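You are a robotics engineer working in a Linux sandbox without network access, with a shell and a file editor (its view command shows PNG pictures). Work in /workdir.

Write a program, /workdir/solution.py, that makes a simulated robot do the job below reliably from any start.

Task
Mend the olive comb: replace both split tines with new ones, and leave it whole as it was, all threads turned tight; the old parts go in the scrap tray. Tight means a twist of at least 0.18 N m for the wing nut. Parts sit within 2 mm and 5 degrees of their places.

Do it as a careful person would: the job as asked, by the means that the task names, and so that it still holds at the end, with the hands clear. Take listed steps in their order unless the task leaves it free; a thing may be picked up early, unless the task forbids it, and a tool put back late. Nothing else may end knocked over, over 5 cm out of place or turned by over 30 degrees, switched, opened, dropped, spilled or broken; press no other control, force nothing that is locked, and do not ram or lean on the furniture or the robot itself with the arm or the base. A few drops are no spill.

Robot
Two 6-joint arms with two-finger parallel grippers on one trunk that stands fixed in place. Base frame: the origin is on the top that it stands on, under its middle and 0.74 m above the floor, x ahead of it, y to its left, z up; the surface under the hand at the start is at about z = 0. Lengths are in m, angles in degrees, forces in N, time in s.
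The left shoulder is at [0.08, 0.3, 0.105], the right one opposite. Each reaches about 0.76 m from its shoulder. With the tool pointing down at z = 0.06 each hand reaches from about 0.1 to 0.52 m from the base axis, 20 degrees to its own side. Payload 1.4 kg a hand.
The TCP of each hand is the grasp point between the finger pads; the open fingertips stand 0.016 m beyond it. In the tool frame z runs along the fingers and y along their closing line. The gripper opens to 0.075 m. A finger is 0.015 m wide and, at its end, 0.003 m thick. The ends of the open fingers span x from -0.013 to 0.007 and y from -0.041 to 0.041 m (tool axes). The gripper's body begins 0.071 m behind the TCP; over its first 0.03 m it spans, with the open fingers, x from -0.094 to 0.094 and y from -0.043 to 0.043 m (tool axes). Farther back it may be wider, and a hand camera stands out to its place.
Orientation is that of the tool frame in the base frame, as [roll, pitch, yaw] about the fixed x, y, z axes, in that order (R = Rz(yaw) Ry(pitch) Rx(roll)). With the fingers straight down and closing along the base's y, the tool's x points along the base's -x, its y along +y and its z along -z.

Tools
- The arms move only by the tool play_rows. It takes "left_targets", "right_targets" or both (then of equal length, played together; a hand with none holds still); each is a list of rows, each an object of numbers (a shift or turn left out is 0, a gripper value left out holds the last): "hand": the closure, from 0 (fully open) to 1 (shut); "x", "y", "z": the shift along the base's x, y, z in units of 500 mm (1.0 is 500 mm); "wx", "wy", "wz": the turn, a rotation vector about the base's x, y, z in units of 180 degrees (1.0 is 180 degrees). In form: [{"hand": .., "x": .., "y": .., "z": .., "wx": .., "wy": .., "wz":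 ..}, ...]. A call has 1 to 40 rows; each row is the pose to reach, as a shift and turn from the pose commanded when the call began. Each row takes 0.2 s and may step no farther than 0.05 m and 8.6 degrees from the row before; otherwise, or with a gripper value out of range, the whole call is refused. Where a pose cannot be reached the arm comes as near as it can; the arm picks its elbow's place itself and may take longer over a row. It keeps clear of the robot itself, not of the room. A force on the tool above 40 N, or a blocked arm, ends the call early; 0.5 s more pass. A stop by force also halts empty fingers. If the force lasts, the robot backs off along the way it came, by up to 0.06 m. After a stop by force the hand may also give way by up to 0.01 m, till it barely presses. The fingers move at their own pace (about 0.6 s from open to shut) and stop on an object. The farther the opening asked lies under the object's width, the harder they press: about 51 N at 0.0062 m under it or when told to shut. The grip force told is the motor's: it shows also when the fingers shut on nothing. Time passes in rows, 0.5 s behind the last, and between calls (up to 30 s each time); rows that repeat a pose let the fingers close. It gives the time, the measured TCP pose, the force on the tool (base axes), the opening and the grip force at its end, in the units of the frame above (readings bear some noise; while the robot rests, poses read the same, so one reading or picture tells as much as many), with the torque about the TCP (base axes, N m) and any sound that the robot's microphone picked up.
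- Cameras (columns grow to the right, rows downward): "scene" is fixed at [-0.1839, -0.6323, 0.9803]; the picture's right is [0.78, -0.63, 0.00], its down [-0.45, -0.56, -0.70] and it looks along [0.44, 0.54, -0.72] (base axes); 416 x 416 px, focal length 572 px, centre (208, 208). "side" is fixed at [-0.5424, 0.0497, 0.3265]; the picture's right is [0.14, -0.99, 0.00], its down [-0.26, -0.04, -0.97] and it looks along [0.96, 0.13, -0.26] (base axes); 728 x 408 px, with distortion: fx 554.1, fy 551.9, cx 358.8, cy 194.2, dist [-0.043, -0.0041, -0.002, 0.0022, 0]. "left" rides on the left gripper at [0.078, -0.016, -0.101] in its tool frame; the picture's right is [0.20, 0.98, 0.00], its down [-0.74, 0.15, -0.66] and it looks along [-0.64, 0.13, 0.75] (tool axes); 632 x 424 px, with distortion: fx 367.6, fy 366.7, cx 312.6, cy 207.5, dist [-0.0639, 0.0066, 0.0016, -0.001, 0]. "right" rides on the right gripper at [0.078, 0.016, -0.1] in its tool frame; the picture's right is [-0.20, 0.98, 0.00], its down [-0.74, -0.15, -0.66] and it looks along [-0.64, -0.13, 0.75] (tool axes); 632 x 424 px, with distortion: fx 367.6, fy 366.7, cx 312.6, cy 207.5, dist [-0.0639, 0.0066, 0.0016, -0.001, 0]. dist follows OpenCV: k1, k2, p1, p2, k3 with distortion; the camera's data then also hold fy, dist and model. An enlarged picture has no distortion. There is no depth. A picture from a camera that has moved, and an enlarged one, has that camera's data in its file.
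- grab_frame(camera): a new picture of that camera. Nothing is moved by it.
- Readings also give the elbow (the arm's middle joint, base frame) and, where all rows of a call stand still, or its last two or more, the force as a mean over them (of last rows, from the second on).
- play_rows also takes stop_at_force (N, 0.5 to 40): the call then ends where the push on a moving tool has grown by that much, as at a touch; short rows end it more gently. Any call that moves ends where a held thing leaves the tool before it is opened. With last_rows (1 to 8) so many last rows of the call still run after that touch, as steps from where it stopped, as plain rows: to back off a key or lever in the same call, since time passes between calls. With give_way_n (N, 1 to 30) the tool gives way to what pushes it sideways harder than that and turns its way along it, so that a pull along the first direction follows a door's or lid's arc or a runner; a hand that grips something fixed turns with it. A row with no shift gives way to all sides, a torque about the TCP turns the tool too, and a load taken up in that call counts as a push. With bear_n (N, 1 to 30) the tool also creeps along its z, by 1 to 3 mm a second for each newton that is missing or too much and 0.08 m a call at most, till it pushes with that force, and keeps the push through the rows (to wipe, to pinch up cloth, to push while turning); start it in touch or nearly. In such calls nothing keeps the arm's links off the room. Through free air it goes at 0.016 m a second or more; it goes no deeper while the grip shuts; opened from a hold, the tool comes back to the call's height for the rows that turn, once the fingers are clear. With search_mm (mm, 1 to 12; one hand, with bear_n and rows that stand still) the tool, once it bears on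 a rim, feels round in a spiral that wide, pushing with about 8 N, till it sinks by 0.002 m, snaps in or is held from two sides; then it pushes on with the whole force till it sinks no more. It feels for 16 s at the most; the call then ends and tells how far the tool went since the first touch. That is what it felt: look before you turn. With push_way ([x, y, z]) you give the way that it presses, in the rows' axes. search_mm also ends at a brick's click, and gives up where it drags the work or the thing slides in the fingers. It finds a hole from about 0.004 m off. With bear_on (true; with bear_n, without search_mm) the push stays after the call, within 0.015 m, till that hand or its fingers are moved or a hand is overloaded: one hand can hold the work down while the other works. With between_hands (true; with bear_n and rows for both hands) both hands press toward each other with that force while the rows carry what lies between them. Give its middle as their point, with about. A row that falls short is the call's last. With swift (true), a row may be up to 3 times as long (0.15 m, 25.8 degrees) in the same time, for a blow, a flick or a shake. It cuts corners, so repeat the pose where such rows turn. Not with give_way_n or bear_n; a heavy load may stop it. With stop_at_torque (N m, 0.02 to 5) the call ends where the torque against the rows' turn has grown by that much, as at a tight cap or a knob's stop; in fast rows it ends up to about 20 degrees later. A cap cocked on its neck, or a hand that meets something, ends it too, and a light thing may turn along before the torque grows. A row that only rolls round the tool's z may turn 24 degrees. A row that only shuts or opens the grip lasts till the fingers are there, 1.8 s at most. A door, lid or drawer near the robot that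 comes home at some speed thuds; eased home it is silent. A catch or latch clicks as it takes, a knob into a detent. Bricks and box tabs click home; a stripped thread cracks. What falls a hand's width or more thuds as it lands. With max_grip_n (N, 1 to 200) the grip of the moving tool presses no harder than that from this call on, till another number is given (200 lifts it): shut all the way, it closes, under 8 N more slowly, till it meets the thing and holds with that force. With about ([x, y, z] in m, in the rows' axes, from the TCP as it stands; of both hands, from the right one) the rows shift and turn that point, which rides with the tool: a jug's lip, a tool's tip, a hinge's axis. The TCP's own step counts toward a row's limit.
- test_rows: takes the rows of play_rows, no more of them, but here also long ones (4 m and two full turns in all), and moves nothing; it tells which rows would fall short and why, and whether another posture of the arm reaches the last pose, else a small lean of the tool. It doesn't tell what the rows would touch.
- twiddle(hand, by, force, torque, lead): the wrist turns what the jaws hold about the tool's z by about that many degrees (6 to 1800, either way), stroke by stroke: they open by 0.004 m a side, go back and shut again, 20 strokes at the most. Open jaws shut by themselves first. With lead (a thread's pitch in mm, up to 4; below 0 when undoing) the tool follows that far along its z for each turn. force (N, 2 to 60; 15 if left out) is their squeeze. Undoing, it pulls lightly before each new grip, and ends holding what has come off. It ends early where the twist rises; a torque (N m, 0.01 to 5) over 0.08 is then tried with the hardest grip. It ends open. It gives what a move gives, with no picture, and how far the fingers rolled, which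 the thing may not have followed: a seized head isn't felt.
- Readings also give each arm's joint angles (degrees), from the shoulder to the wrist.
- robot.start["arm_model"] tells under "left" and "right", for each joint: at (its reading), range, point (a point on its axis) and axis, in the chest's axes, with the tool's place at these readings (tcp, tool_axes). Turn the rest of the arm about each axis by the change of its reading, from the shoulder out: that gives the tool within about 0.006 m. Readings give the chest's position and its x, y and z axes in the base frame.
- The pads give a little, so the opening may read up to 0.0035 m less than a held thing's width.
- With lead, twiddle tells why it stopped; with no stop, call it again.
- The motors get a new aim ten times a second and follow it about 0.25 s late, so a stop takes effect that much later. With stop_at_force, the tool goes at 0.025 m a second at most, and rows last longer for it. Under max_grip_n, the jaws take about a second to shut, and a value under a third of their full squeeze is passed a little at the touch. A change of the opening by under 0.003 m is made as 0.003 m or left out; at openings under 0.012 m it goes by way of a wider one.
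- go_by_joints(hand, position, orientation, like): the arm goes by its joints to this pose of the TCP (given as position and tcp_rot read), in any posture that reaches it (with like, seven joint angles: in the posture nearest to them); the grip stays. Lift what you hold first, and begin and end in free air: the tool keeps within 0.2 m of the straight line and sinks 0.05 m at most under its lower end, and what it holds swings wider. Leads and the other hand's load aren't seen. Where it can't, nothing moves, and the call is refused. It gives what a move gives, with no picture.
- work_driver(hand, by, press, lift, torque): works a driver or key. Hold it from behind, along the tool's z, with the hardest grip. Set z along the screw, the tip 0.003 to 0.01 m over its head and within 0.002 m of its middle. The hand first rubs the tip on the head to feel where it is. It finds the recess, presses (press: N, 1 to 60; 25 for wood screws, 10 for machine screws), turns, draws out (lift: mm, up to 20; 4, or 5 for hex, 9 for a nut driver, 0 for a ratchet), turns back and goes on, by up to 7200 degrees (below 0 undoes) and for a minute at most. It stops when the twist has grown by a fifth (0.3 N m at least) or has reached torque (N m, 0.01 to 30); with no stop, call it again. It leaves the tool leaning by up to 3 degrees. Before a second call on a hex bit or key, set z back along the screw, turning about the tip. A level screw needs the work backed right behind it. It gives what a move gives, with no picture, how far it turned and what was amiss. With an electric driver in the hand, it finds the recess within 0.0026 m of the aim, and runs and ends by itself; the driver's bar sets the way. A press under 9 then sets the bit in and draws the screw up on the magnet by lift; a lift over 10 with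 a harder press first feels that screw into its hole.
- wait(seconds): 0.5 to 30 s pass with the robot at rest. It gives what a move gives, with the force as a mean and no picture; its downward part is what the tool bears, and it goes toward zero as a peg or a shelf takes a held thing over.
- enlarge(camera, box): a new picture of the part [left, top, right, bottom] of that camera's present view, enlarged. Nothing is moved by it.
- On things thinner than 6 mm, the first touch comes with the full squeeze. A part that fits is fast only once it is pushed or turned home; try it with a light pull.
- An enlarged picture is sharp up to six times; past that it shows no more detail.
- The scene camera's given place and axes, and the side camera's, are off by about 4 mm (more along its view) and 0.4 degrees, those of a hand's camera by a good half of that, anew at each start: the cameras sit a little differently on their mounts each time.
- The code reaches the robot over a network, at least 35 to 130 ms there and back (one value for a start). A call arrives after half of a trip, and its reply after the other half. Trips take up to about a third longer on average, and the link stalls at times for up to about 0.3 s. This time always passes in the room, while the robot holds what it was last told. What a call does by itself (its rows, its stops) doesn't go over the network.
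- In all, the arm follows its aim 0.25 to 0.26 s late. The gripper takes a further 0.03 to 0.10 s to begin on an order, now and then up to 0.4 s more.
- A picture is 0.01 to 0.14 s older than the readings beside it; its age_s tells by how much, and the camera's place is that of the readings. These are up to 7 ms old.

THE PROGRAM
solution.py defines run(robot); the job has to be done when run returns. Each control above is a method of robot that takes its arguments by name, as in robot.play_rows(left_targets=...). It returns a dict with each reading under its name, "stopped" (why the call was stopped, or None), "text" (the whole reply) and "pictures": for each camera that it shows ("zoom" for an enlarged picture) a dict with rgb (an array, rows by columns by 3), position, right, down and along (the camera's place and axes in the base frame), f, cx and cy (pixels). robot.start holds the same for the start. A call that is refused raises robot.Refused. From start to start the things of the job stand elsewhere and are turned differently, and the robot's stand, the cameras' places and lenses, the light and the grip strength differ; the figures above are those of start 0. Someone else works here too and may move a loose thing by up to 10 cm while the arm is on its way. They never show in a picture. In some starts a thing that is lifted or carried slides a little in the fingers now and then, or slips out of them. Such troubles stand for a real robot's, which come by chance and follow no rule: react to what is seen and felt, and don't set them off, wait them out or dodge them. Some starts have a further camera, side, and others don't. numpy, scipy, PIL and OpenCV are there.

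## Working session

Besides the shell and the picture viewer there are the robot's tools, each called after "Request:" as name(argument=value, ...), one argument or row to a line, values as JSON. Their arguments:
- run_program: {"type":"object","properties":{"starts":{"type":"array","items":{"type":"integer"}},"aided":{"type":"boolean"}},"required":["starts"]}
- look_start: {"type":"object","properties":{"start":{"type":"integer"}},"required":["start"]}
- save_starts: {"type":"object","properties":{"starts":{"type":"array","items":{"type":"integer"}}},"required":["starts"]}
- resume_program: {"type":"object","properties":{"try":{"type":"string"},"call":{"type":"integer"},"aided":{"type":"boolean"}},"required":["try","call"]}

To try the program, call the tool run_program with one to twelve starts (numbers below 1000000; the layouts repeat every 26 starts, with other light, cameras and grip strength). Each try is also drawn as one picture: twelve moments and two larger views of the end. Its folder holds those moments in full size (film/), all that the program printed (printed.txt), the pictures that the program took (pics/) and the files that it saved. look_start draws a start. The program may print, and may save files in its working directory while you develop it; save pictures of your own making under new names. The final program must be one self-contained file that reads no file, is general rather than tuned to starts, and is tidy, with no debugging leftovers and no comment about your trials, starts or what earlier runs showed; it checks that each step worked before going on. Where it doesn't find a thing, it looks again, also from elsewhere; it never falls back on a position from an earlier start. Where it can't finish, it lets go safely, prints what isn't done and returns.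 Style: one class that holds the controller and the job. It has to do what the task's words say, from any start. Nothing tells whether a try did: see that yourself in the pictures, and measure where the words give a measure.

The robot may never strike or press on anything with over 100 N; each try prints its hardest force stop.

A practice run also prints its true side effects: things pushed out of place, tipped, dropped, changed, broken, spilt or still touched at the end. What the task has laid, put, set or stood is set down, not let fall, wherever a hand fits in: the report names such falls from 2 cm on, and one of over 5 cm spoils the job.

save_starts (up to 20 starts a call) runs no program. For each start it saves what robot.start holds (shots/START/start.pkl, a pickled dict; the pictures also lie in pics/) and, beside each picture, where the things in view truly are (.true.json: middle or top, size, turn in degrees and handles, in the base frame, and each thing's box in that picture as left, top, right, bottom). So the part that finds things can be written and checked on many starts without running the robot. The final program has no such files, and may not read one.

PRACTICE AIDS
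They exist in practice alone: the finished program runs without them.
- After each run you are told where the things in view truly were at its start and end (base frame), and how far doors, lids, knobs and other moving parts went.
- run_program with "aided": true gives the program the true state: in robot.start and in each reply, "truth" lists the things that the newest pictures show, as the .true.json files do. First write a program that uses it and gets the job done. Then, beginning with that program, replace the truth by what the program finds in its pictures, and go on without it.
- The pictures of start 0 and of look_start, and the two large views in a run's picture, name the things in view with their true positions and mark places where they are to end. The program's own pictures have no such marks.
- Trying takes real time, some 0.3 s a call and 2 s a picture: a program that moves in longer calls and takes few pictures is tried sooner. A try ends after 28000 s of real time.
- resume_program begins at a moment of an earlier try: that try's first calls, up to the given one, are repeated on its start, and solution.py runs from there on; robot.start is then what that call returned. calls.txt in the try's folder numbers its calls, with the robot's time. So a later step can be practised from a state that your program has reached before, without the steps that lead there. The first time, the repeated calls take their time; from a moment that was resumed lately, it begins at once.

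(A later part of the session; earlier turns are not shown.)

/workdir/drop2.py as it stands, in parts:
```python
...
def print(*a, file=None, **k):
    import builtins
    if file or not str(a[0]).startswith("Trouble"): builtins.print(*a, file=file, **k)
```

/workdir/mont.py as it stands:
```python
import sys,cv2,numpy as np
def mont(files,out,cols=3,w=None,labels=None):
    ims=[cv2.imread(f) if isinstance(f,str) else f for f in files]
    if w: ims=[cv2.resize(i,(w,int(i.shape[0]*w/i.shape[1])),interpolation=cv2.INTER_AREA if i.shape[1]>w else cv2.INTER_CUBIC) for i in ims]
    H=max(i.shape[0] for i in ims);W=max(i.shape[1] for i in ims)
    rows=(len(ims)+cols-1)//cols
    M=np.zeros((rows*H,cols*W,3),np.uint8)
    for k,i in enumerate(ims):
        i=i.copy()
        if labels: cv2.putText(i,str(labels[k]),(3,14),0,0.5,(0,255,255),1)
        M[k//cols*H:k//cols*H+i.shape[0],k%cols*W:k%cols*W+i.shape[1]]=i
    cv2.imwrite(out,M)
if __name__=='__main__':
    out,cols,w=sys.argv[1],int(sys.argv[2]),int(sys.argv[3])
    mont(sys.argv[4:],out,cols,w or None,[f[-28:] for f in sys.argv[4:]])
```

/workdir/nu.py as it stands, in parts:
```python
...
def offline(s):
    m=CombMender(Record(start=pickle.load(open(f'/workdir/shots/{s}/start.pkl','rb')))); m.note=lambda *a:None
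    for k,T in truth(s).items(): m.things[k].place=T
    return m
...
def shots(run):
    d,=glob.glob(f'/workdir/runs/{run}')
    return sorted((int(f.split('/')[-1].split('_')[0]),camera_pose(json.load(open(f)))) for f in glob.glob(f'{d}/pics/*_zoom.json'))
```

Request:
run_program(
  starts=[670,671,672,673,674,675,690,682,694,686,688,692],
)

```text
start 670: the program ran to its end; ended at 899 s after 617 calls; force stops 0; side effects: none; picture: runs/057_start670/film.png
truly, at the start (base frame, m): olive comb middle [0.296, -0.004, 0.026], turned -89.0 degrees; tine middle [0.294, 0.114, 0.058], turned -89.0 degrees; tine middle [0.275, 0.265, 0.054], turned -90.0 degrees; tine middle [0.295, 0.066, 0.058], turned -89.0 degrees; tine middle [0.295, 0.042, 0.058], turned -89.0 degrees; tine middle [0.275, 0.215, 0.054], turned -90.0 degrees; tine middle [0.296, -0.006, 0.058], turned -89.0 degrees; keeper bar middle [0.295, 0.054, 0.036], turned -89.0 degrees; wing nut middle [0.293, 0.159, 0.053], turned -89.0 degrees; wing nut middle [0.297, -0.051, 0.053], turned -89.0 degrees; split tine middle [0.294, 0.09, 0.058], turned -89.0 degrees; split tine middle [0.296, 0.018, 0.058], turned -89.0 degrees; scrap tray top [0.225, -0.416, 0.004], turned -115.0 degrees; scrap tray middle [0.225, -0.416, 0.014], turned -115.0 degrees; leaflet middle [0.542, -0.064, 0.133], turned -95.0 degrees
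truly, at the end (base frame, m): olive comb middle [0.288, 0.005, 0.026], turned -86.0 degrees; tine middle [0.281, 0.123, 0.058], turned -86.0 degrees; tine middle [0.286, 0.027, 0.058], turned -101.0 degrees; tine middle [0.284, 0.075, 0.058], turned -86.0 degrees; tine middle [0.285, 0.051, 0.058], turned -83.0 degrees; tine middle [0.282, 0.099, 0.058], turned -72.0 degrees; tine middle [0.288, 0.003, 0.058], turned -78.0 degrees; keeper bar middle [0.285, 0.063, 0.036], turned -86.0 degrees; wing nut middle [0.277, 0.168, 0.053], turned 70.0 degrees; wing nut middle [0.291, -0.042, 0.052], turned -84.0 degrees; split tine middle [0.271, -0.418, 0.01], turned 23.0 degrees; split tine middle [0.223, -0.421, 0.01], turned -55.0 degrees; scrap tray top [0.225, -0.416, 0.004], turned -115.0 degrees; scrap tray middle [0.225, -0.416, 0.014], turned -115.0 degrees; leaflet middle [0.542, -0.064, 0.133], turned -95.0 degrees
Trouble: the right arm comes too near the robot's body
The comb is mended.

start 671: the program ran to its end; ended at 934 s after 638 calls; force stops 0; side effects: none; picture: runs/057_start671/film.png
truly, at the start (base frame, m): olive comb middle [0.256, 0.29, 0.026], turned -81.0 degrees; tine middle [0.237, 0.407, 0.058], turned -81.0 degrees; tine middle [0.225, 0.615, 0.054], turned -90.0 degrees; tine middle [0.245, 0.359, 0.058], turned -81.0 degrees; tine middle [0.249, 0.336, 0.058], turned -81.0 degrees; tine middle [0.225, 0.565, 0.054], turned -90.0 degrees; tine middle [0.256, 0.288, 0.058], turned -81.0 degrees; keeper bar middle [0.247, 0.347, 0.036], turned -81.0 degrees; wing nut middle [0.229, 0.451, 0.053], turned -81.0 degrees; wing nut middle [0.264, 0.244, 0.053], turned -81.0 degrees; split tine middle [0.241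, 0.383, 0.058], turned -81.0 degrees; split tine middle [0.252, 0.312, 0.058], turned -81.0 degrees; scrap tray top [0.232, -0.018, 0.004], turned -120.0 degrees; scrap tray middle [0.232, -0.018, 0.014], turned -120.0 degrees; leaflet middle [0.51, 0.438, 0.133], turned -98.0 degrees
truly, at the end (base frame, m): olive comb middle [0.263, 0.289, 0.026], turned -81.0 degrees; tine middle [0.244, 0.405, 0.058], turned -77.0 degrees; tine middle [0.26, 0.311, 0.058], turned -140.0 degrees; tine middle [0.252, 0.358, 0.058], turned -86.0 degrees; tine middle [0.256, 0.334, 0.058], turned -80.0 degrees; tine middle [0.248, 0.382, 0.058], turned -140.0 degrees; tine middle [0.264, 0.287, 0.058], turned -73.0 degrees; keeper bar middle [0.254, 0.347, 0.036], turned -81.0 degrees; wing nut middle [0.237, 0.45, 0.053], turned -67.0 degrees; wing nut middle [0.27, 0.243, 0.053], turned 15.0 degrees; split tine middle [0.199, -0.003, 0.01], turned 40.0 degrees; split tine middle [0.239, -0.03, 0.01], turned 94.0 degrees; scrap tray top [0.232, -0.018, 0.004], turned -120.0 degrees; scrap tray middle [0.232, -0.018, 0.014], turned -120.0 degrees
Trouble: the left arm comes too near the robot's body
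The comb is mended.

start 672: the program ran to its end; ended at 964 s after 631 calls; force stops 0; side effects: none; picture: runs/057_start672/film.png
truly, at the start (base frame, m): olive comb middle [0.265, 0.159, 0.026], turned -178.0 degrees; tine middle [0.383, 0.162, 0.058], turned -178.0 degrees; tine middle [0.594, 0.417, 0.054], turned -135.0 degrees; tine middle [0.335, 0.161, 0.058], turned -178.0 degrees; tine middle [0.311, 0.16, 0.058], turned -178.0 degrees; tine middle [0.559, 0.382, 0.054], turned -135.0 degrees; tine middle [0.263, 0.159, 0.058], turned -178.0 degrees; keeper bar middle [0.323, 0.161, 0.036], turned -178.0 degrees; wing nut middle [0.428, 0.163, 0.053], turned -178.0 degrees; wing nut middle [0.218, 0.158, 0.053], turned -178.0 degrees; split tine middle [0.359, 0.161, 0.058], turned -178.0 degrees; split tine middle [0.287, 0.16, 0.058], turned -178.0 degrees; scrap tray top [0.178, -0.125, 0.004], turned -136.0 degrees; scrap tray middle [0.178, -0.125, 0.014], turned -136.0 degrees; leaflet middle [0.593, 0.039, 0.133], turned -142.0 degrees
truly, at the end (base frame, m): olive comb middle [0.26, 0.136, 0.026], turned -165.0 degrees; tine middle [0.375, 0.166, 0.058], turned -173.0 degrees; tine middle [0.351, 0.16, 0.058], turned 129.0 degrees; tine middle [0.328, 0.154, 0.058], turned -171.0 degrees; tine middle [0.305, 0.148, 0.058], turned -173.0 degrees; tine middle [0.281, 0.142, 0.058], turned 131.0 degrees; tine middle [0.258, 0.136, 0.058], turned -167.0 degrees; keeper bar middle [0.317, 0.151, 0.036], turned -165.0 degrees; wing nut middle [0.418, 0.178, 0.053], turned -93.0 degrees; wing nut middle [0.215, 0.124, 0.053], turned -171.0 degrees; split tine middle [0.156, -0.11, 0.01], turned -47.0 degrees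; split tine middle [0.186, -0.127, 0.01], turned 90.0 degrees; scrap tray top [0.178, -0.125, 0.004], turned -136.0 degrees; scrap tray middle [0.178, -0.125, 0.014], turned -136.0 degrees
The comb is mended.

start 673: the program ran to its end; ended at 1092 s after 744 calls; force stops 0; side effects: none; picture: runs/057_start673/film.png
truly, at the start (base frame, m): olive comb middle [0.267, 0.014, 0.026], turned -38.0 degrees; tine middle [0.174, 0.086, 0.058], turned -38.0 degrees; tine middle [0.275, 0.265, 0.054], turned -90.0 degrees; tine middle [0.212, 0.057, 0.058], turned -38.0 degrees; tine middle [0.231, 0.042, 0.058], turned -38.0 degrees; tine middle [0.275, 0.215, 0.054], turned -90.0 degrees; tine middle [0.269, 0.013, 0.058], turned -38.0 degrees; keeper bar middle [0.221, 0.049, 0.036], turned -38.0 degrees; wing nut middle [0.138, 0.114, 0.053], turned -38.0 degrees; wing nut middle [0.304, -0.015, 0.053], turned -38.0 degrees; split tine middle [0.193, 0.071, 0.058], turned -38.0 degrees; split tine middle [0.25, 0.027, 0.058], turned -38.0 degrees; scrap tray top [0.296, -0.385, 0.004], turned -82.0 degrees; scrap tray middle [0.296, -0.385, 0.014], turned -82.0 degrees; leaflet middle [0.558, -0.052, 0.133], turned -93.0 degrees
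truly, at the end (base frame, m): olive comb middle [0.268, 0.013, 0.026], turned -39.0 degrees; tine middle [0.177, 0.087, 0.058], turned -41.0 degrees; tine middle [0.195, 0.072, 0.058], turned -23.0 degrees; tine middle [0.214, 0.057, 0.058], turned -35.0 degrees; tine middle [0.232, 0.042, 0.058], turned -33.0 degrees; tine middle [0.251, 0.027, 0.058], turned -34.0 degrees; tine middle [0.27, 0.011, 0.058], turned -40.0 degrees; keeper bar middle [0.223, 0.049, 0.036], turned -39.0 degrees; wing nut middle [0.141, 0.115, 0.053], turned -39.0 degrees; wing nut middle [0.305, -0.017, 0.053], turned -6.0 degrees; split tine middle [0.284, -0.374, 0.02], turned 121.0 degrees; split tine middle [0.284, -0.388, 0.01], turned 147.0 degrees; scrap tray top [0.296, -0.385, 0.004], turned -82.0 degrees; scrap tray middle [0.296, -0.385, 0.014], turned -82.0 degrees
Trouble: no room to turn the first nut
The comb is mended.

start 674: the program ran to its end; ended at 826 s after 560 calls; force stops 0; side effects: none; picture: runs/057_start674/film.png
truly, at the start (base frame, m): olive comb middle [0.272, 0.194, 0.026], turned -101.0 degrees; tine middle [0.295, 0.31, 0.058], turned -101.0 degrees; tine middle [0.594, 0.417, 0.054], turned -135.0 degrees; tine middle [0.286, 0.263, 0.058], turned -101.0 degrees; tine middle [0.281, 0.239, 0.058], turned -101.0 degrees; tine middle [0.559, 0.382, 0.054], turned -135.0 degrees; tine middle [0.272, 0.192, 0.058], turned -101.0 degrees; keeper bar middle [0.284, 0.251, 0.036], turned -101.0 degrees; wing nut middle [0.304, 0.354, 0.053], turned -101.0 degrees; wing nut middle [0.263, 0.148, 0.053], turned -101.0 degrees; split tine middle [0.291, 0.286, 0.058], turned -101.0 degrees; split tine middle [0.277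, 0.216, 0.058], turned -101.0 degrees; scrap tray top [0.203, -0.137, 0.004], turned -136.0 degrees; scrap tray middle [0.203, -0.137, 0.014], turned -136.0 degrees; leaflet middle [0.587, 0.087, 0.133], turned -122.0 degrees
truly, at the end (base frame, m): olive comb middle [0.272, 0.196, 0.026], turned -105.0 degrees; tine middle [0.303, 0.31, 0.058], turned -99.0 degrees; tine middle [0.297, 0.287, 0.058], turned -165.0 degrees; tine middle [0.291, 0.264, 0.058], turned -107.0 degrees; tine middle [0.284, 0.241, 0.058], turned -106.0 degrees; tine middle [0.278, 0.217, 0.058], turned -163.0 degrees; tine middle [0.272, 0.194, 0.058], turned -97.0 degrees; keeper bar middle [0.288, 0.252, 0.036], turned -105.0 degrees; wing nut middle [0.314, 0.354, 0.053], turned -89.0 degrees; wing nut middle [0.26, 0.151, 0.053], turned -46.0 degrees; split tine middle [0.212, -0.157, 0.01], turned 82.0 degrees; split tine middle [0.204, -0.134, 0.01], turned 80.0 degrees; scrap tray top [0.203, -0.137, 0.004], turned -136.0 degrees; scrap tray middle [0.203, -0.137, 0.014], turned -136.0 degrees
The comb is mended.

start 675: the program ran to its end; ended at 884 s after 600 calls; force stops 0; side effects: none; picture: runs/057_start675/film.png
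truly, at the start (base frame, m): olive comb middle [0.333, 0.246, 0.026], turned -169.0 degrees; tine middle [0.449, 0.268, 0.058], turned -169.0 degrees; tine middle [0.594, 0.417, 0.054], turned -135.0 degrees; tine middle [0.402, 0.259, 0.058], turned -169.0 degrees; tine middle [0.378, 0.254, 0.058], turned -169.0 degrees; tine middle [0.559, 0.382, 0.054], turned -135.0 degrees; tine middle [0.331, 0.245, 0.058], turned -169.0 degrees; keeper bar middle [0.39, 0.257, 0.036], turned -169.0 degrees; wing nut middle [0.493, 0.276, 0.053], turned -169.0 degrees; wing nut middle [0.287, 0.237, 0.053], turned -169.0 degrees; split tine middle [0.425, 0.263, 0.058], turned -169.0 degrees; split tine middle [0.355, 0.25, 0.058], turned -169.0 degrees; scrap tray top [0.168, -0.094, 0.004], turned -149.0 degrees; scrap tray middle [0.168, -0.094, 0.014], turned -149.0 degrees; leaflet middle [0.541, -0.021, 0.133], turned -138.0 degrees
truly, at the end (base frame, m): olive comb middle [0.322, 0.247, 0.026], turned -170.0 degrees; tine middle [0.439, 0.268, 0.058], turned -169.0 degrees; tine middle [0.415, 0.263, 0.058], turned 144.0 degrees; tine middle [0.391, 0.259, 0.058], turned -173.0 degrees; tine middle [0.368, 0.255, 0.058], turned -169.0 degrees; tine middle [0.344, 0.251, 0.058], turned 132.0 degrees; tine middle [0.32, 0.247, 0.058], turned -169.0 degrees; keeper bar middle [0.38, 0.258, 0.036], turned -170.0 degrees; wing nut middle [0.483, 0.276, 0.053], turned 176.0 degrees; wing nut middle [0.276, 0.238, 0.053], turned -34.0 degrees; split tine middle [0.18, -0.096, 0.01], turned 90.0 degrees; split tine middle [0.146, -0.053, 0.01], turned 112.0 degrees; scrap tray top [0.168, -0.094, 0.004], turned -149.0 degrees; scrap tray middle [0.168, -0.094, 0.014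], turned -149.0 degrees; leaflet middle [0.541, -0.021, 0.133], turned -138.0 degrees
The comb is mended.

start 690: the program ran to its end; ended at 977 s after 688 calls; force stops 0; side effects: none; picture: runs/057_start690/film.png
truly, at the start (base frame, m): olive comb middle [0.448, 0.104, 0.026], turned -9.0 degrees; tine middle [0.332, 0.122, 0.058], turned -9.0 degrees; tine middle [0.235, -0.025, 0.054], turned 0.0 degrees; tine middle [0.379, 0.115, 0.058], turned -9.0 degrees; tine middle [0.403, 0.111, 0.058], turned -9.0 degrees; tine middle [0.285, -0.025, 0.054], turned 0.0 degrees; tine middle [0.45, 0.104, 0.058], turned -9.0 degrees; keeper bar middle [0.391, 0.113, 0.036], turned -9.0 degrees; wing nut middle [0.287, 0.129, 0.053], turned -9.0 degrees; wing nut middle [0.495, 0.097, 0.053], turned -9.0 degrees; split tine middle [0.355, 0.119, 0.058], turned -9.0 degrees; split tine middle [0.426, 0.108, 0.058], turned -9.0 degrees; scrap tray top [0.746, -0.133, 0.004], turned 30.0 degrees; leaflet middle [0.569, 0.288, 0.133], turned -5.0 degrees; scrap tray middle [0.746, -0.133, 0.014], turned 30.0 degrees
truly, at the end (base frame, m): olive comb middle [0.435, 0.117, 0.026], turned -4.0 degrees; tine middle [0.318, 0.125, 0.058], turned -11.0 degrees; tine middle [0.413, 0.119, 0.058], turned -20.0 degrees; tine middle [0.366, 0.122, 0.058], turned -7.0 degrees; tine middle [0.389, 0.12, 0.058], turned -20.0 degrees; tine middle [0.342, 0.123, 0.058], turned -18.0 degrees; tine middle [0.437, 0.117, 0.058], turned -21.0 degrees; keeper bar middle [0.378, 0.122, 0.036], turned -4.0 degrees; wing nut middle [0.273, 0.128, 0.053], turned -88.0 degrees; wing nut middle [0.482, 0.114, 0.052], turned -55.0 degrees; split tine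 middle [0.722, -0.071, 0.01], turned 127.0 degrees; split tine middle [0.735, -0.092, 0.01], turned 122.0 degrees; scrap tray top [0.746, -0.133, 0.004], turned 30.0 degrees; leaflet middle [0.569, 0.288, 0.133], turned -5.0 degrees
The comb is mended.

start 682: the program ran to its end; ended at 884 s after 640 calls; force stops 0; side effects: none; picture: runs/057_start682/film.png
truly, at the start (base frame, m): olive comb middle [0.403, -0.051, 0.026], turned -21.0 degrees; tine middle [0.293, -0.009, 0.058], turned -21.0 degrees; tine middle [0.135, -0.025, 0.054], turned 0.0 degrees; tine middle [0.338, -0.026, 0.058], turned -21.0 degrees; tine middle [0.36, -0.035, 0.058], turned -21.0 degrees; tine middle [0.185, -0.025, 0.054], turned 0.0 degrees; tine middle [0.405, -0.052, 0.058], turned -21.0 degrees; keeper bar middle [0.349, -0.03, 0.036], turned -21.0 degrees; wing nut middle [0.251, 0.008, 0.053], turned -21.0 degrees; wing nut middle [0.447, -0.068, 0.053], turned -21.0 degrees; split tine middle [0.316, -0.017, 0.058], turned -21.0 degrees; split tine middle [0.383, -0.043, 0.058], turned -21.0 degrees; scrap tray top [0.717, -0.124, 0.004], turned 1.0 degrees; leaflet middle [0.584, 0.258, 0.133], turned 2.0 degrees; scrap tray middle [0.717, -0.124, 0.014], turned 1.0 degrees
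truly, at the end (base frame, m): olive comb middle [0.397, -0.06, 0.026], turned -22.0 degrees; tine middle [0.287, -0.016, 0.058], turned -21.0 degrees; tine middle [0.376, -0.051, 0.058], turned -5.0 degrees; tine middle [0.332, -0.034, 0.058], turned -21.0 degrees; tine middle [0.354, -0.043, 0.058], turned -19.0 degrees; tine middle [0.31, -0.025, 0.058], turned 8.0 degrees; tine middle [0.399, -0.06, 0.058], turned -18.0 degrees; keeper bar middle [0.343, -0.038, 0.036], turned -21.0 degrees; wing nut middle [0.246, 0.0, 0.053], turned 175.0 degrees; wing nut middle [0.441, -0.077, 0.052], turned -6.0 degrees; split tine middle [0.707, -0.108, 0.01], turned 140.0 degrees; split tine middle [0.72, -0.169, 0.01], turned -119.0 degrees; scrap tray top [0.717, -0.124, 0.004], turned 1.0 degrees; leaflet middle [0.584, 0.258, 0.133], turned 2.0 degrees
The comb is mended.

start 694: the program ran to its end; ended at 1464 s after 1067 calls; force stops 0; side effects: none; picture: runs/057_start694/film.png
truly, at the start (base frame, m): olive comb middle [0.28, 0.275, 0.026], turned -61.0 degrees; tine middle [0.223, 0.378, 0.058], turned -61.0 degrees; tine middle [0.594, 0.417, 0.054], turned -135.0 degrees; tine middle [0.246, 0.336, 0.058], turned -61.0 degrees; tine middle [0.258, 0.315, 0.058], turned -61.0 degrees; tine middle [0.559, 0.382, 0.054], turned -135.0 degrees; tine middle [0.281, 0.273, 0.058], turned -61.0 degrees; keeper bar middle [0.252, 0.326, 0.036], turned -61.0 degrees; wing nut middle [0.201, 0.418, 0.053], turned -61.0 degrees; wing nut middle [0.302, 0.234, 0.053], turned -61.0 degrees; split tine middle [0.235, 0.357, 0.058], turned -61.0 degrees; split tine middle [0.269, 0.294, 0.058], turned -61.0 degrees; scrap tray top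 [0.157, -0.08, 0.004], turned -109.0 degrees; scrap tray middle [0.157, -0.08, 0.014], turned -109.0 degrees; leaflet middle [0.497, -0.068, 0.133], turned -136.0 degrees
truly, at the end (base frame, m): olive comb middle [0.222, 0.213, 0.024], turned -135.0 degrees; tine middle [0.328, 0.274, 0.019], turned -135.0 degrees; tine middle [0.311, 0.257, 0.019], turned -147.0 degrees; tine middle [0.294, 0.24, 0.019], turned -135.0 degrees; tine middle [0.277, 0.223, 0.019], turned -135.0 degrees; tine middle [0.26, 0.206, 0.019], turned -126.0 degrees; tine middle [0.243, 0.189, 0.019], turned -134.0 degrees; keeper bar middle [0.27, 0.246, 0.023], turned -135.0 degrees; wing nut middle [0.356, 0.31, 0.019], turned -138.0 degrees; wing nut middle [0.208, 0.161, 0.019], turned -118.0 degrees; split tine middle [0.168, -0.073, 0.01], turned 126.0 degrees; split tine middle [0.13, -0.065, 0.01], turned 135.0 degrees; scrap tray top [0.157, -0.08, 0.004], turned -109.0 degrees; scrap tray middle [0.157, -0.08, 0.014], turned -109.0 degrees; leaflet middle [0.497, -0.068, 0.133], turned -136.0 degrees
Trouble: the left hand cannot get into place
Trouble: the first spare is not where it was
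Trouble: the bar is not where it was
Trouble: the left arm fell short: stopped in row 5 (left hand): the held thing left the tool; the commanded pose is now the measured one
Trouble: the fingers do not hold the bar
Trouble: the left arm fell short: stopped in row 37 (left hand): the held thing left the tool; the commanded pose is now the measured one
Trouble: the comb is not where it was
Trouble: cannot find the comb
Trouble: cannot find the comb
Trouble: cannot find the comb
Trouble: cannot find the comb
Trouble: cannot find the comb
Trouble: cannot find the comb
Trouble: cannot find the comb
Not done: put the comb back in its place, and all that follows.

start 686: the program ran to its end; ended at 952 s after 613 calls; force stops 0; side effects: none; picture: runs/057_start686/film.png
truly, at the start (base frame, m): olive comb middle [0.387, 0.225, 0.026], turned -160.0 degrees; tine middle [0.498, 0.267, 0.058], turned -160.0 degrees; tine middle [0.594, 0.417, 0.054], turned -135.0 degrees; tine middle [0.453, 0.25, 0.058], turned -160.0 degrees; tine middle [0.43, 0.241, 0.058], turned -160.0 degrees; tine middle [0.559, 0.382, 0.054], turned -135.0 degrees; tine middle [0.385, 0.225, 0.058], turned -160.0 degrees; keeper bar middle [0.442, 0.246, 0.036], turned -160.0 degrees; wing nut middle [0.54, 0.282, 0.053], turned -160.0 degrees; wing nut middle [0.343, 0.209, 0.053], turned -160.0 degrees; split tine middle [0.475, 0.258, 0.058], turned -160.0 degrees; split tine middle [0.408, 0.233, 0.058], turned -160.0 degrees; scrap tray top [0.178, -0.053, 0.004], turned -98.0 degrees; scrap tray middle [0.178, -0.053, 0.014], turned -98.0 degrees; leaflet middle [0.526, -0.047, 0.133], turned -138.0 degrees
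truly, at the end (base frame, m): olive comb middle [0.377, 0.237, 0.026], turned -159.0 degrees; tine middle [0.487, 0.28, 0.058], turned -165.0 degrees; tine middle [0.397, 0.245, 0.058], turned 165.0 degrees; tine middle [0.442, 0.262, 0.058], turned -163.0 degrees; tine middle [0.42, 0.254, 0.058], turned -163.0 degrees; tine middle [0.465, 0.271, 0.058], turned 139.0 degrees; tine middle [0.375, 0.236, 0.058], turned -161.0 degrees; keeper bar middle [0.432, 0.258, 0.036], turned -159.0 degrees; wing nut middle [0.529, 0.296, 0.053], turned -80.0 degrees; wing nut middle [0.333, 0.221, 0.053], turned 129.0 degrees; split tine middle [0.173, -0.071, 0.01], turned 112.0 degrees; split tine middle [0.159, -0.049, 0.01], turned 56.0 degrees; scrap tray top [0.178, -0.053, 0.004], turned -98.0 degrees; scrap tray middle [0.178, -0.053, 0.014], turned -98.0 degrees; leaflet middle [0.526, -0.047, 0.133], turned -138.0 degrees
Trouble: the first nut is not where it was
The comb is mended.

start 688: the program ran to its end; ended at 910 s after 591 calls; force stops 0; side effects: none; picture: runs/057_start688/film.png
truly, at the start (base frame, m): olive comb middle [0.386, 0.262, 0.026], turned -162.0 degrees; tine middle [0.499, 0.297, 0.058], turned -162.0 degrees; tine middle [0.594, 0.417, 0.054], turned -135.0 degrees; tine middle [0.453, 0.283, 0.058], turned -162.0 degrees; tine middle [0.43, 0.276, 0.058], turned -162.0 degrees; tine middle [0.559, 0.382, 0.054], turned -135.0 degrees; tine middle [0.384, 0.261, 0.058], turned -162.0 degrees; keeper bar middle [0.442, 0.279, 0.036], turned -162.0 degrees; wing nut middle [0.542, 0.311, 0.053], turned -162.0 degrees; wing nut middle [0.342, 0.247, 0.053], turned -162.0 degrees; split tine middle [0.476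, 0.29, 0.058], turned -162.0 degrees; split tine middle [0.407, 0.268, 0.058], turned -162.0 degrees; scrap tray top [0.27, -0.064, 0.004], turned -104.0 degrees; scrap tray middle [0.27, -0.064, 0.014], turned -104.0 degrees; leaflet middle [0.639, 0.031, 0.133], turned -132.0 degrees
truly, at the end (base frame, m): olive comb middle [0.383, 0.267, 0.026], turned -163.0 degrees; tine middle [0.496, 0.302, 0.058], turned -168.0 degrees; tine middle [0.404, 0.273, 0.058], turned 142.0 degrees; tine middle [0.45, 0.288, 0.058], turned -168.0 degrees; tine middle [0.427, 0.28, 0.058], turned -176.0 degrees; tine middle [0.473, 0.295, 0.058], turned 153.0 degrees; tine middle [0.381, 0.266, 0.058], turned -178.0 degrees; keeper bar middle [0.439, 0.284, 0.036], turned -162.0 degrees; wing nut middle [0.538, 0.315, 0.053], turned -85.0 degrees; wing nut middle [0.338, 0.253, 0.053], turned 173.0 degrees; split tine middle [0.286, -0.074, 0.01], turned 165.0 degrees; split tine middle [0.267, -0.061, 0.01], turned -75.0 degrees; scrap tray top [0.27, -0.064, 0.004], turned -104.0 degrees; scrap tray middle [0.27, -0.064, 0.014], turned -104.0 degrees
The comb is mended.

start 692: the program ran to its end; ended at 864 s after 568 calls; force stops 0; side effects: none; picture: runs/057_start692/film.png
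truly, at the start (base frame, m): olive comb middle [0.345, -0.107, 0.026], turned -12.0 degrees; tine middle [0.23, -0.084, 0.058], turned -12.0 degrees; tine middle [0.078, 0.099, 0.054], turned -45.0 degrees; tine middle [0.277, -0.093, 0.058], turned -12.0 degrees; tine middle [0.3, -0.098, 0.058], turned -12.0 degrees; tine middle [0.113, 0.064, 0.054], turned -45.0 degrees; tine middle [0.347, -0.108, 0.058], turned -12.0 degrees; keeper bar middle [0.289, -0.096, 0.036], turned -12.0 degrees; wing nut middle [0.186, -0.075, 0.053], turned -12.0 degrees; wing nut middle [0.391, -0.117, 0.053], turned -12.0 degrees; split tine middle [0.253, -0.089, 0.058], turned -12.0 degrees; split tine middle [0.324, -0.103, 0.058], turned -12.0 degrees; scrap tray top [0.478, -0.424, 0.004], turned -42.0 degrees; scrap tray middle [0.478, -0.424, 0.014], turned -42.0 degrees; leaflet middle [0.554, 0.066, 0.133], turned -45.0 degrees
truly, at the end (base frame, m): olive comb middle [0.341, -0.118, 0.026], turned -11.0 degrees; tine middle [0.225, -0.095, 0.058], turned -13.0 degrees; tine middle [0.319, -0.113, 0.058], turned -80.0 degrees; tine middle [0.272, -0.104, 0.058], turned -15.0 degrees; tine middle [0.296, -0.109, 0.058], turned -9.0 degrees; tine middle [0.249, -0.099, 0.058], turned -56.0 degrees; tine middle [0.343, -0.118, 0.058], turned -21.0 degrees; keeper bar middle [0.285, -0.106, 0.036], turned -11.0 degrees; wing nut middle [0.181, -0.086, 0.053], turned -108.0 degrees; wing nut middle [0.387, -0.127, 0.053], turned 8.0 degrees; split tine middle [0.469, -0.432, 0.01], turned 129.0 degrees; split tine middle [0.494, -0.432, 0.01], turned -27.0 degrees; scrap tray top [0.478, -0.424, 0.004], turned -42.0 degrees; leaflet middle [0.554, 0.066, 0.133],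 turned -45.0 degrees
The comb is mended.
```

```bash
cd /workdir; cmp solution.py final_057.py && echo same; ls runs/057_start694 runs/057_start694/film | tr '\n' ' '; grep -n "left the tool" runs/057_start694/calls.txt | cut -c1-200; head -3 runs/057_start694/calls.txt | cut -c1-200; grep -n " 40 rows\|rows 40\|x40" runs/057_start694/calls.txt | cut -c1-160 | tail -5
```

```text
same
runs/057_start694: calls.txt film film.png pics printed.txt solution.py  runs/057_start694/film: 00_0s.png 01_66s.png 02_111s.png 03_175s.png 04_246s.png 05_349s.png 06_494s.png 07_686s.png 08_945s.png 09_1104s.png 10_1289s.png 11_1464s.png 1 0.1 s enlarge
2 0.3 s enlarge
3 1.5 s enlarge
```

View /workdir/runs/057_start694/film.png

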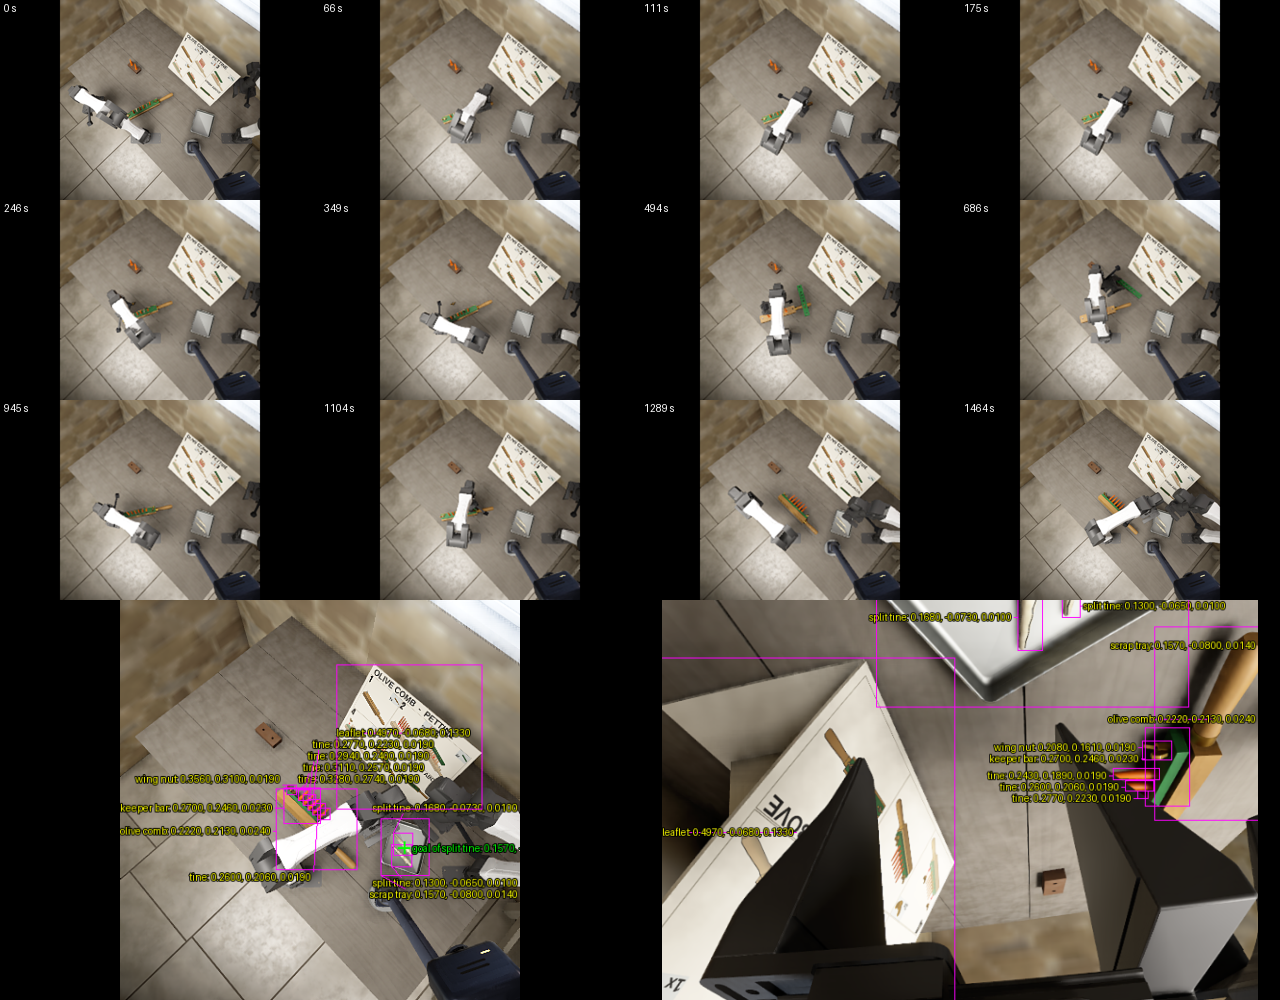

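```bash
cd /workdir && awk '$2>1040 && $2<1290 {d=$2-p; if(d>3.2||$4!="play_rows"&&$4!="enlarge") printf "%s:%s:%s(%.1f) ",$1,$2,substr($4,1,4),d} {p=$2}' runs/057_start694/calls.txt; echo; awk '$2>1040 && $2<1260 && $4=="enlarge"{printf "%s@%d ",$1,$2}' runs/057_start694/calls.txt; echo; ls runs/057_start694/pics | tail -4; ls runs/057_start694/pics | wc -l
```

```text
677:1065.4:play(4.9) 719:1099.8:play(3.2) 740:1121.7:play(3.5) 746:1134.8:play(7.8) 747:1135.6:go_b(0.8) 780:1170.4:play(4.0) 789:1180.0:play(4.7) 797:1190.8:play(5.1) 827:1219.6:play(4.7) 835:1229.0:play(4.8) 847:1242.4:play(4.5) 870:1265.9:play(4.0) 878:1275.5:play(4.2) 892:1289.2:play(4.0) 
660@1043 662@1044 664@1046 668@1051 669@1052 675@1060 676@1060 678@1065 680@1066 695@1079 700@1083 702@1085 704@1086 706@1087 708@1089 710@1090 713@1092 715@1093 717@1095 720@1099 722@1101 729@1108 731@1109 734@1112 737@1114 741@1121 742@1122 751@1142 752@1142 755@1146 756@1146 757@1147 758@1148 759@1148 760@1149 762@1151 763@1152 764@1152 765@1153 766@1153 767@1154 769@1157 770@1157 771@1157 772@1158 773@1159 776@1163 777@1164 778@1165 779@1166 782@1172 783@1173 784@1173 785@1174 786@1174 787@1174 788@1175 791@1182 792@1183 793@1184 794@1184 795@1184 796@1185 799@1193 800@1194 801@1194 802@1195 803@1195 804@1196 806@1198 807@1199 808@1199 809@1200 810@1201 811@1201 813@1204 814@1205 815@1205 816@1206 817@1206 820@1211 821@1212 822@1212 823@1213 824@1214 825@1214 826@1214 829@1221 830@1222 831@1222 832@1223 833@1223 834@1224 837@1231 838@1232 839@1233 840@1233 841@1234 842@1235 843@1235 844@1236 845@1236 846@1237 849@1244 850@1245 851@1245 852@1246 853@1246 854@1247 857@1251 858@1251 859@1252 860@1253 861@1253 864@1259 865@1259 
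998_zoom.json
998_zoom.png
999_zoom.json
999_zoom.png
898
```

```bash
cd /workdir && p=runs/057_start694/pics; python3 mont.py v/a.png 3 400 $p/720_zoom.png $p/731_zoom.png $p/737_zoom.png $p/741_zoom.png $p/742_zoom.png $p/752_zoom.png; sed -n 716,752p runs/057_start694/calls.txt | awk '{printf "%s:%s:%s ",$1,$2,substr($4,1,4)}'; cat > t_5.py <<'EOF'
exec(open('/workdir/nu.py').read())
for n,T in shots('057_start694'):
    if 660<=n<=752: print(n,T[:3,3].round(),T[:3,2].round(2),end=' | ')
EOF
echo; python3 t_5.py
```

```text
716:1094.9:play 717:1095.0:enla 718:1096.6:play 719:1099.8:play 720:1099.9:enla 721:1101.4:play 722:1101.5:enla 723:1103.6:play 724:1104.3:play 725:1105.3:play 726:1106.6:play 727:1107.4:play 728:1108.2:play 729:1108.2:enla 730:1109.6:play 731:1109.8:enla 732:1111.2:play 733:1112.0:play 734:1112.1:enla 735:1113.4:play 736:1114.2:play 737:1114.4:enla 738:1116.4:play 739:1118.2:play 740:1121.7:play 741:1121.8:enla 742:1122.2:enla 743:1124.1:play 744:1125.5:play 745:1127.0:play 746:1134.8:play 747:1135.6:go_b 748:1136.6:play 749:1139.2:play 750:1142.0:play 751:1142.1:enla 752:1142.5:enla 
660 [269. 466. 206.] [-0.6  0.1 -0.8] | 665 [268. 466. 204.] [-0.6   0.1  -0.79] | 692 [270. 469. 208.] [-0.6   0.08 -0.8 ] | 709 [225. 402. 162.] [-0.23  0.65 -0.72] | 711 [219. 401. 161.] [-0.19  0.67 -0.72] | 713 [215. 399. 161.] [-0.16  0.68 -0.72] | 718 [212. 407. 178.] [-0.15  0.69 -0.71] | 719 [212. 407. 178.] [-0.15  0.69 -0.71] | 725 [210. 401. 182.] [-0.2   0.67 -0.72] | 726 [210. 401. 182.] [-0.2   0.67 -0.72] | 728 [156. 272. 220.] [ 0.68 -0.29 -0.68] | 730 [156. 267. 182.] [ 0.67 -0.3  -0.68] | 745 [214. 314. 154.] [ 0.15 -0.72 -0.67] | 750 [235. 313. 155.] [-0.03 -0.73 -0.68] | 752 [241. 312. 156.] [-0.08 -0.72 -0.69] | [ WARN:0@0.006] global loadsave.cpp:275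 findDecoder imread_('runs/057_start694/pics/720_zoom.png'): can't open/read file: check file path/integrity
[ WARN:0@0.006] global loadsave.cpp:275 findDecoder imread_('runs/057_start694/pics/731_zoom.png'): can't open/read file: check file path/integrity
[ WARN:0@0.006] global loadsave.cpp:275 findDecoder imread_('runs/057_start694/pics/737_zoom.png'): can't open/read file: check file path/integrity
[ WARN:0@0.006] global loadsave.cpp:275 findDecoder imread_('runs/057_start694/pics/741_zoom.png'): can't open/read file: check file path/integrity
[ WARN:0@0.006] global loadsave.cpp:275 findDecoder imread_('runs/057_start694/pics/742_zoom.png'): can't open/read file: check file path/integrity
Traceback (most recent call last):
  File "/workdir/mont.py", line 15, in <module>
    mont(sys.argv[4:],out,cols,w or None,[f[-28:] for f in sys.argv[4:]])
    ~~~~^^^^^^^^^^^^^^^^^^^^^^^^^^^^^^^^^^^^^^^^^^^^^^^^^^^^^^^^^^^^^^^^^
  File "/workdir/mont.py", line 4, in mont
    if w: ims=[cv2.resize(i,(w,int(i.shape[0]*w/i.shape[1])),interpolation=cv2.INTER_AREA if i.shape[1]>w else cv2.INTER_CUBIC) for i in ims]
                                   ^^^^^^^
AttributeError: 'NoneType' object has no attribute 'shape'
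```

View /workdir/v/a.png

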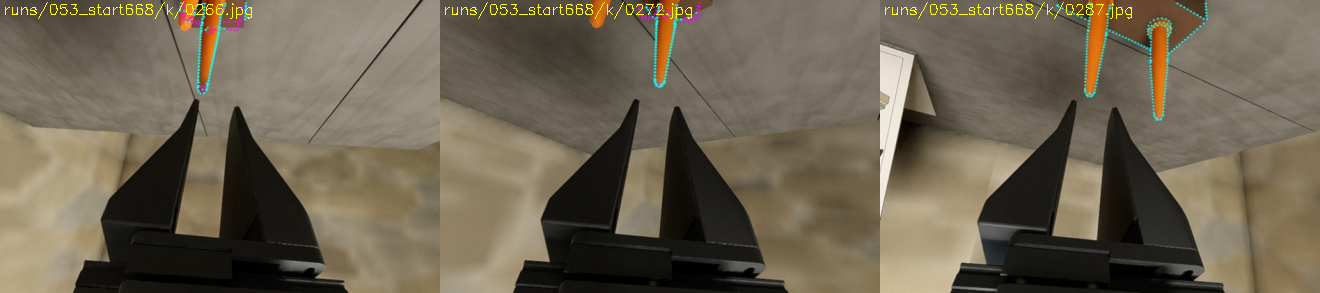

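```bash
cd /workdir && cat > t_5.py <<'EOF'
exec(open('/workdir/nu.py').read())
S=shots('057_start694'); C=[l.split() for l in open('runs/057_start694/calls.txt')]; E=[int(c[0]) for c in C if c[3]=='enlarge']
print(len(S),len(E),len(C),C[-1]); M=dict(zip(E,S))
for e in E:
    if 713<=e<=757: print(e,M[e][0],M[e][1][:3,3].round(),M[e][1][:3,2].round(2))
pick=[720,731,737,741,742,752]
mont([f'runs/057_start694/pics/{M[e][0]:03d}_zoom.png' for e in pick],'v/b.png',3,400,[str(e) for e in pick])
EOF
python3 t_5.py
```

```text
445 445 1067 ['1067', '1464.0', 's', 'enlarge']
713 763 [270. 299. 160.] [-0.34 -0.62 -0.71]
715 765 [274. 296. 160.] [-0.38 -0.59 -0.71]
717 767 [278. 292. 162.] [-0.41 -0.56 -0.72]
720 770 [168. 178. 193.] [ 0.48  0.46 -0.75]
722 772 [180. 176. 190.] [ 0.46  0.51 -0.73]
729 780 [166. 189. 160.] [ 0.57  0.41 -0.71]
731 782 [163. 193. 159.] [ 0.6   0.38 -0.71]
734 785 [157. 202. 157.] [ 0.65  0.3  -0.7 ]
737 788 [154. 213. 156.] [ 0.69  0.21 -0.69]
741 792 [230. 396. 177.] [-0.09  0.69 -0.72]
742 793 [230. 396. 177.] [-0.09  0.69 -0.72]
751 802 [226. 401. 181.] [-0.1   0.69 -0.72]
752 803 [226. 401. 181.] [-0.1   0.69 -0.72]
755 806 [ -21.  205. 1117.] [ 0.3  -0.   -0.95]
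756 807 [ -21.  205. 1117.] [ 0.3  -0.   -0.95]
757 808 [594. 860. 853.] [-0.37 -0.54 -0.76]
```

View /workdir/v/b.png

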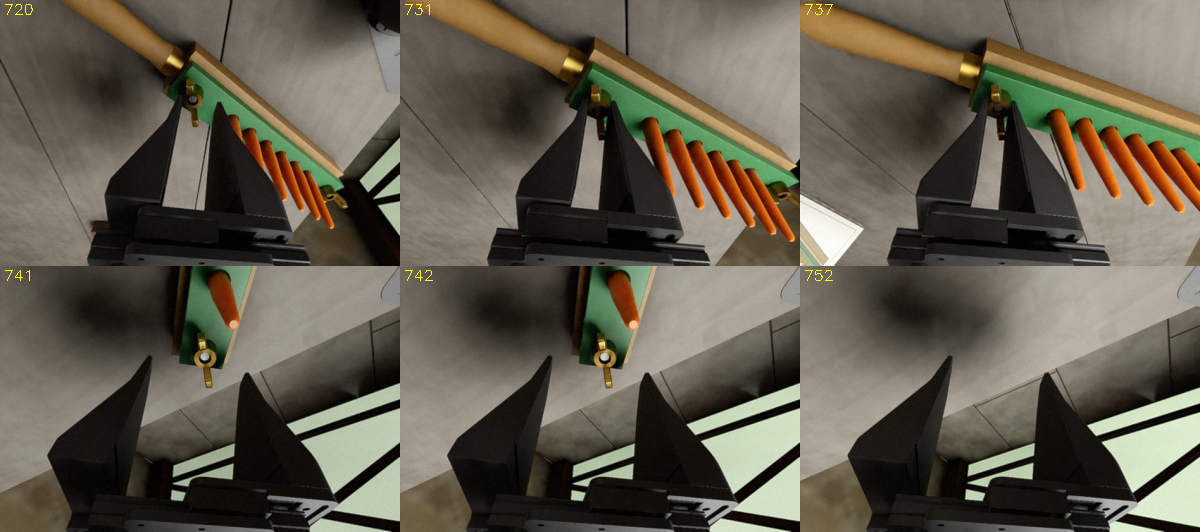

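```bash
cd /workdir && cat > t_5.py <<'EOF'
exec(open('/workdir/nu.py').read())
S=shots('057_start694'); C=[l.split() for l in open('runs/057_start694/calls.txt')]; E=[int(c[0]) for c in C if c[3]=='enlarge']; M=dict(zip(E,S))
mount=offline(18).arms['left'].mount; last=None; out=[]
for e in E:
    if e>745: break
    p=(M[e][1]@inv(mount))[:3,3]
    if last is None or norm(p-last)>70 or e-1 in M: out.append('%d%s(%d,%d,%d)'%(e,'*'*(e-1 in M),*p)) if p[2]<500 else out.append('%dS'%e)
    last=p
print(*out)
EOF
python3 t_5.py
```

```text
1S 2S 3S 4S 5S 6S 7S 13(263,376,158) 14*(263,376,158) 17*(250,349,164) 20*(288,335,190) 22(219,354,156) 23*(219,353,156) 25(271,403,183) 27(464,85,360) 29(308,213,82) 120(291,404,70) 127(165,461,131) 207(344,317,64) 215(205,335,134) 224(325,171,61) 232(184,383,138) 240(172,-80,101) 241*(172,-80,101) 250(213,-46,171) 252(223,316,138) 258(125,-68,99) 259*(125,-68,99) 266(165,-20,196) 268(591,419,148) 271(253,224,82) 279(607,427,146) 292(203,385,129) 293*(203,385,129) 297*(205,384,98) 308*(203,385,126) 313*(185,412,142) 314*(185,412,142) 316(558,386,143) 327(223,316,142) 328*(223,316,142) 333*(227,315,116) 340*(226,318,116) 347*(226,317,139) 349(323,168,68) 350*(323,168,68) 354(358,238,158) 358(347,122,123) 360(241,152,132) 362(310,267,132) 366(316,176,127) 382(383,297,161) 384(305,261,157) 386(331,125,164) 390(359,262,154) 394(378,199,121) 408(318,268,156) 412(422,262,124) 414(351,252,131) 420(374,198,121) 430(421,267,166) 432(346,298,145) 436(388,197,140) 442(420,134,71) 451(215,368,134) 452*(215,368,134) 460*(215,366,132) 465*(217,366,101) 475(213,367,135) 476*(213,367,135) 478(299,397,69) 488(251,253,89) 489*(251,253,89) 493*(252,252,74) 554(346,319,68) 560(178,470,94) 561*(179,470,94) 566*(182,475,82) 669*(194,493,83) 676*(186,483,85) 678(239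,235,128) 741(220,482,80) 742*(219,482,80)
```

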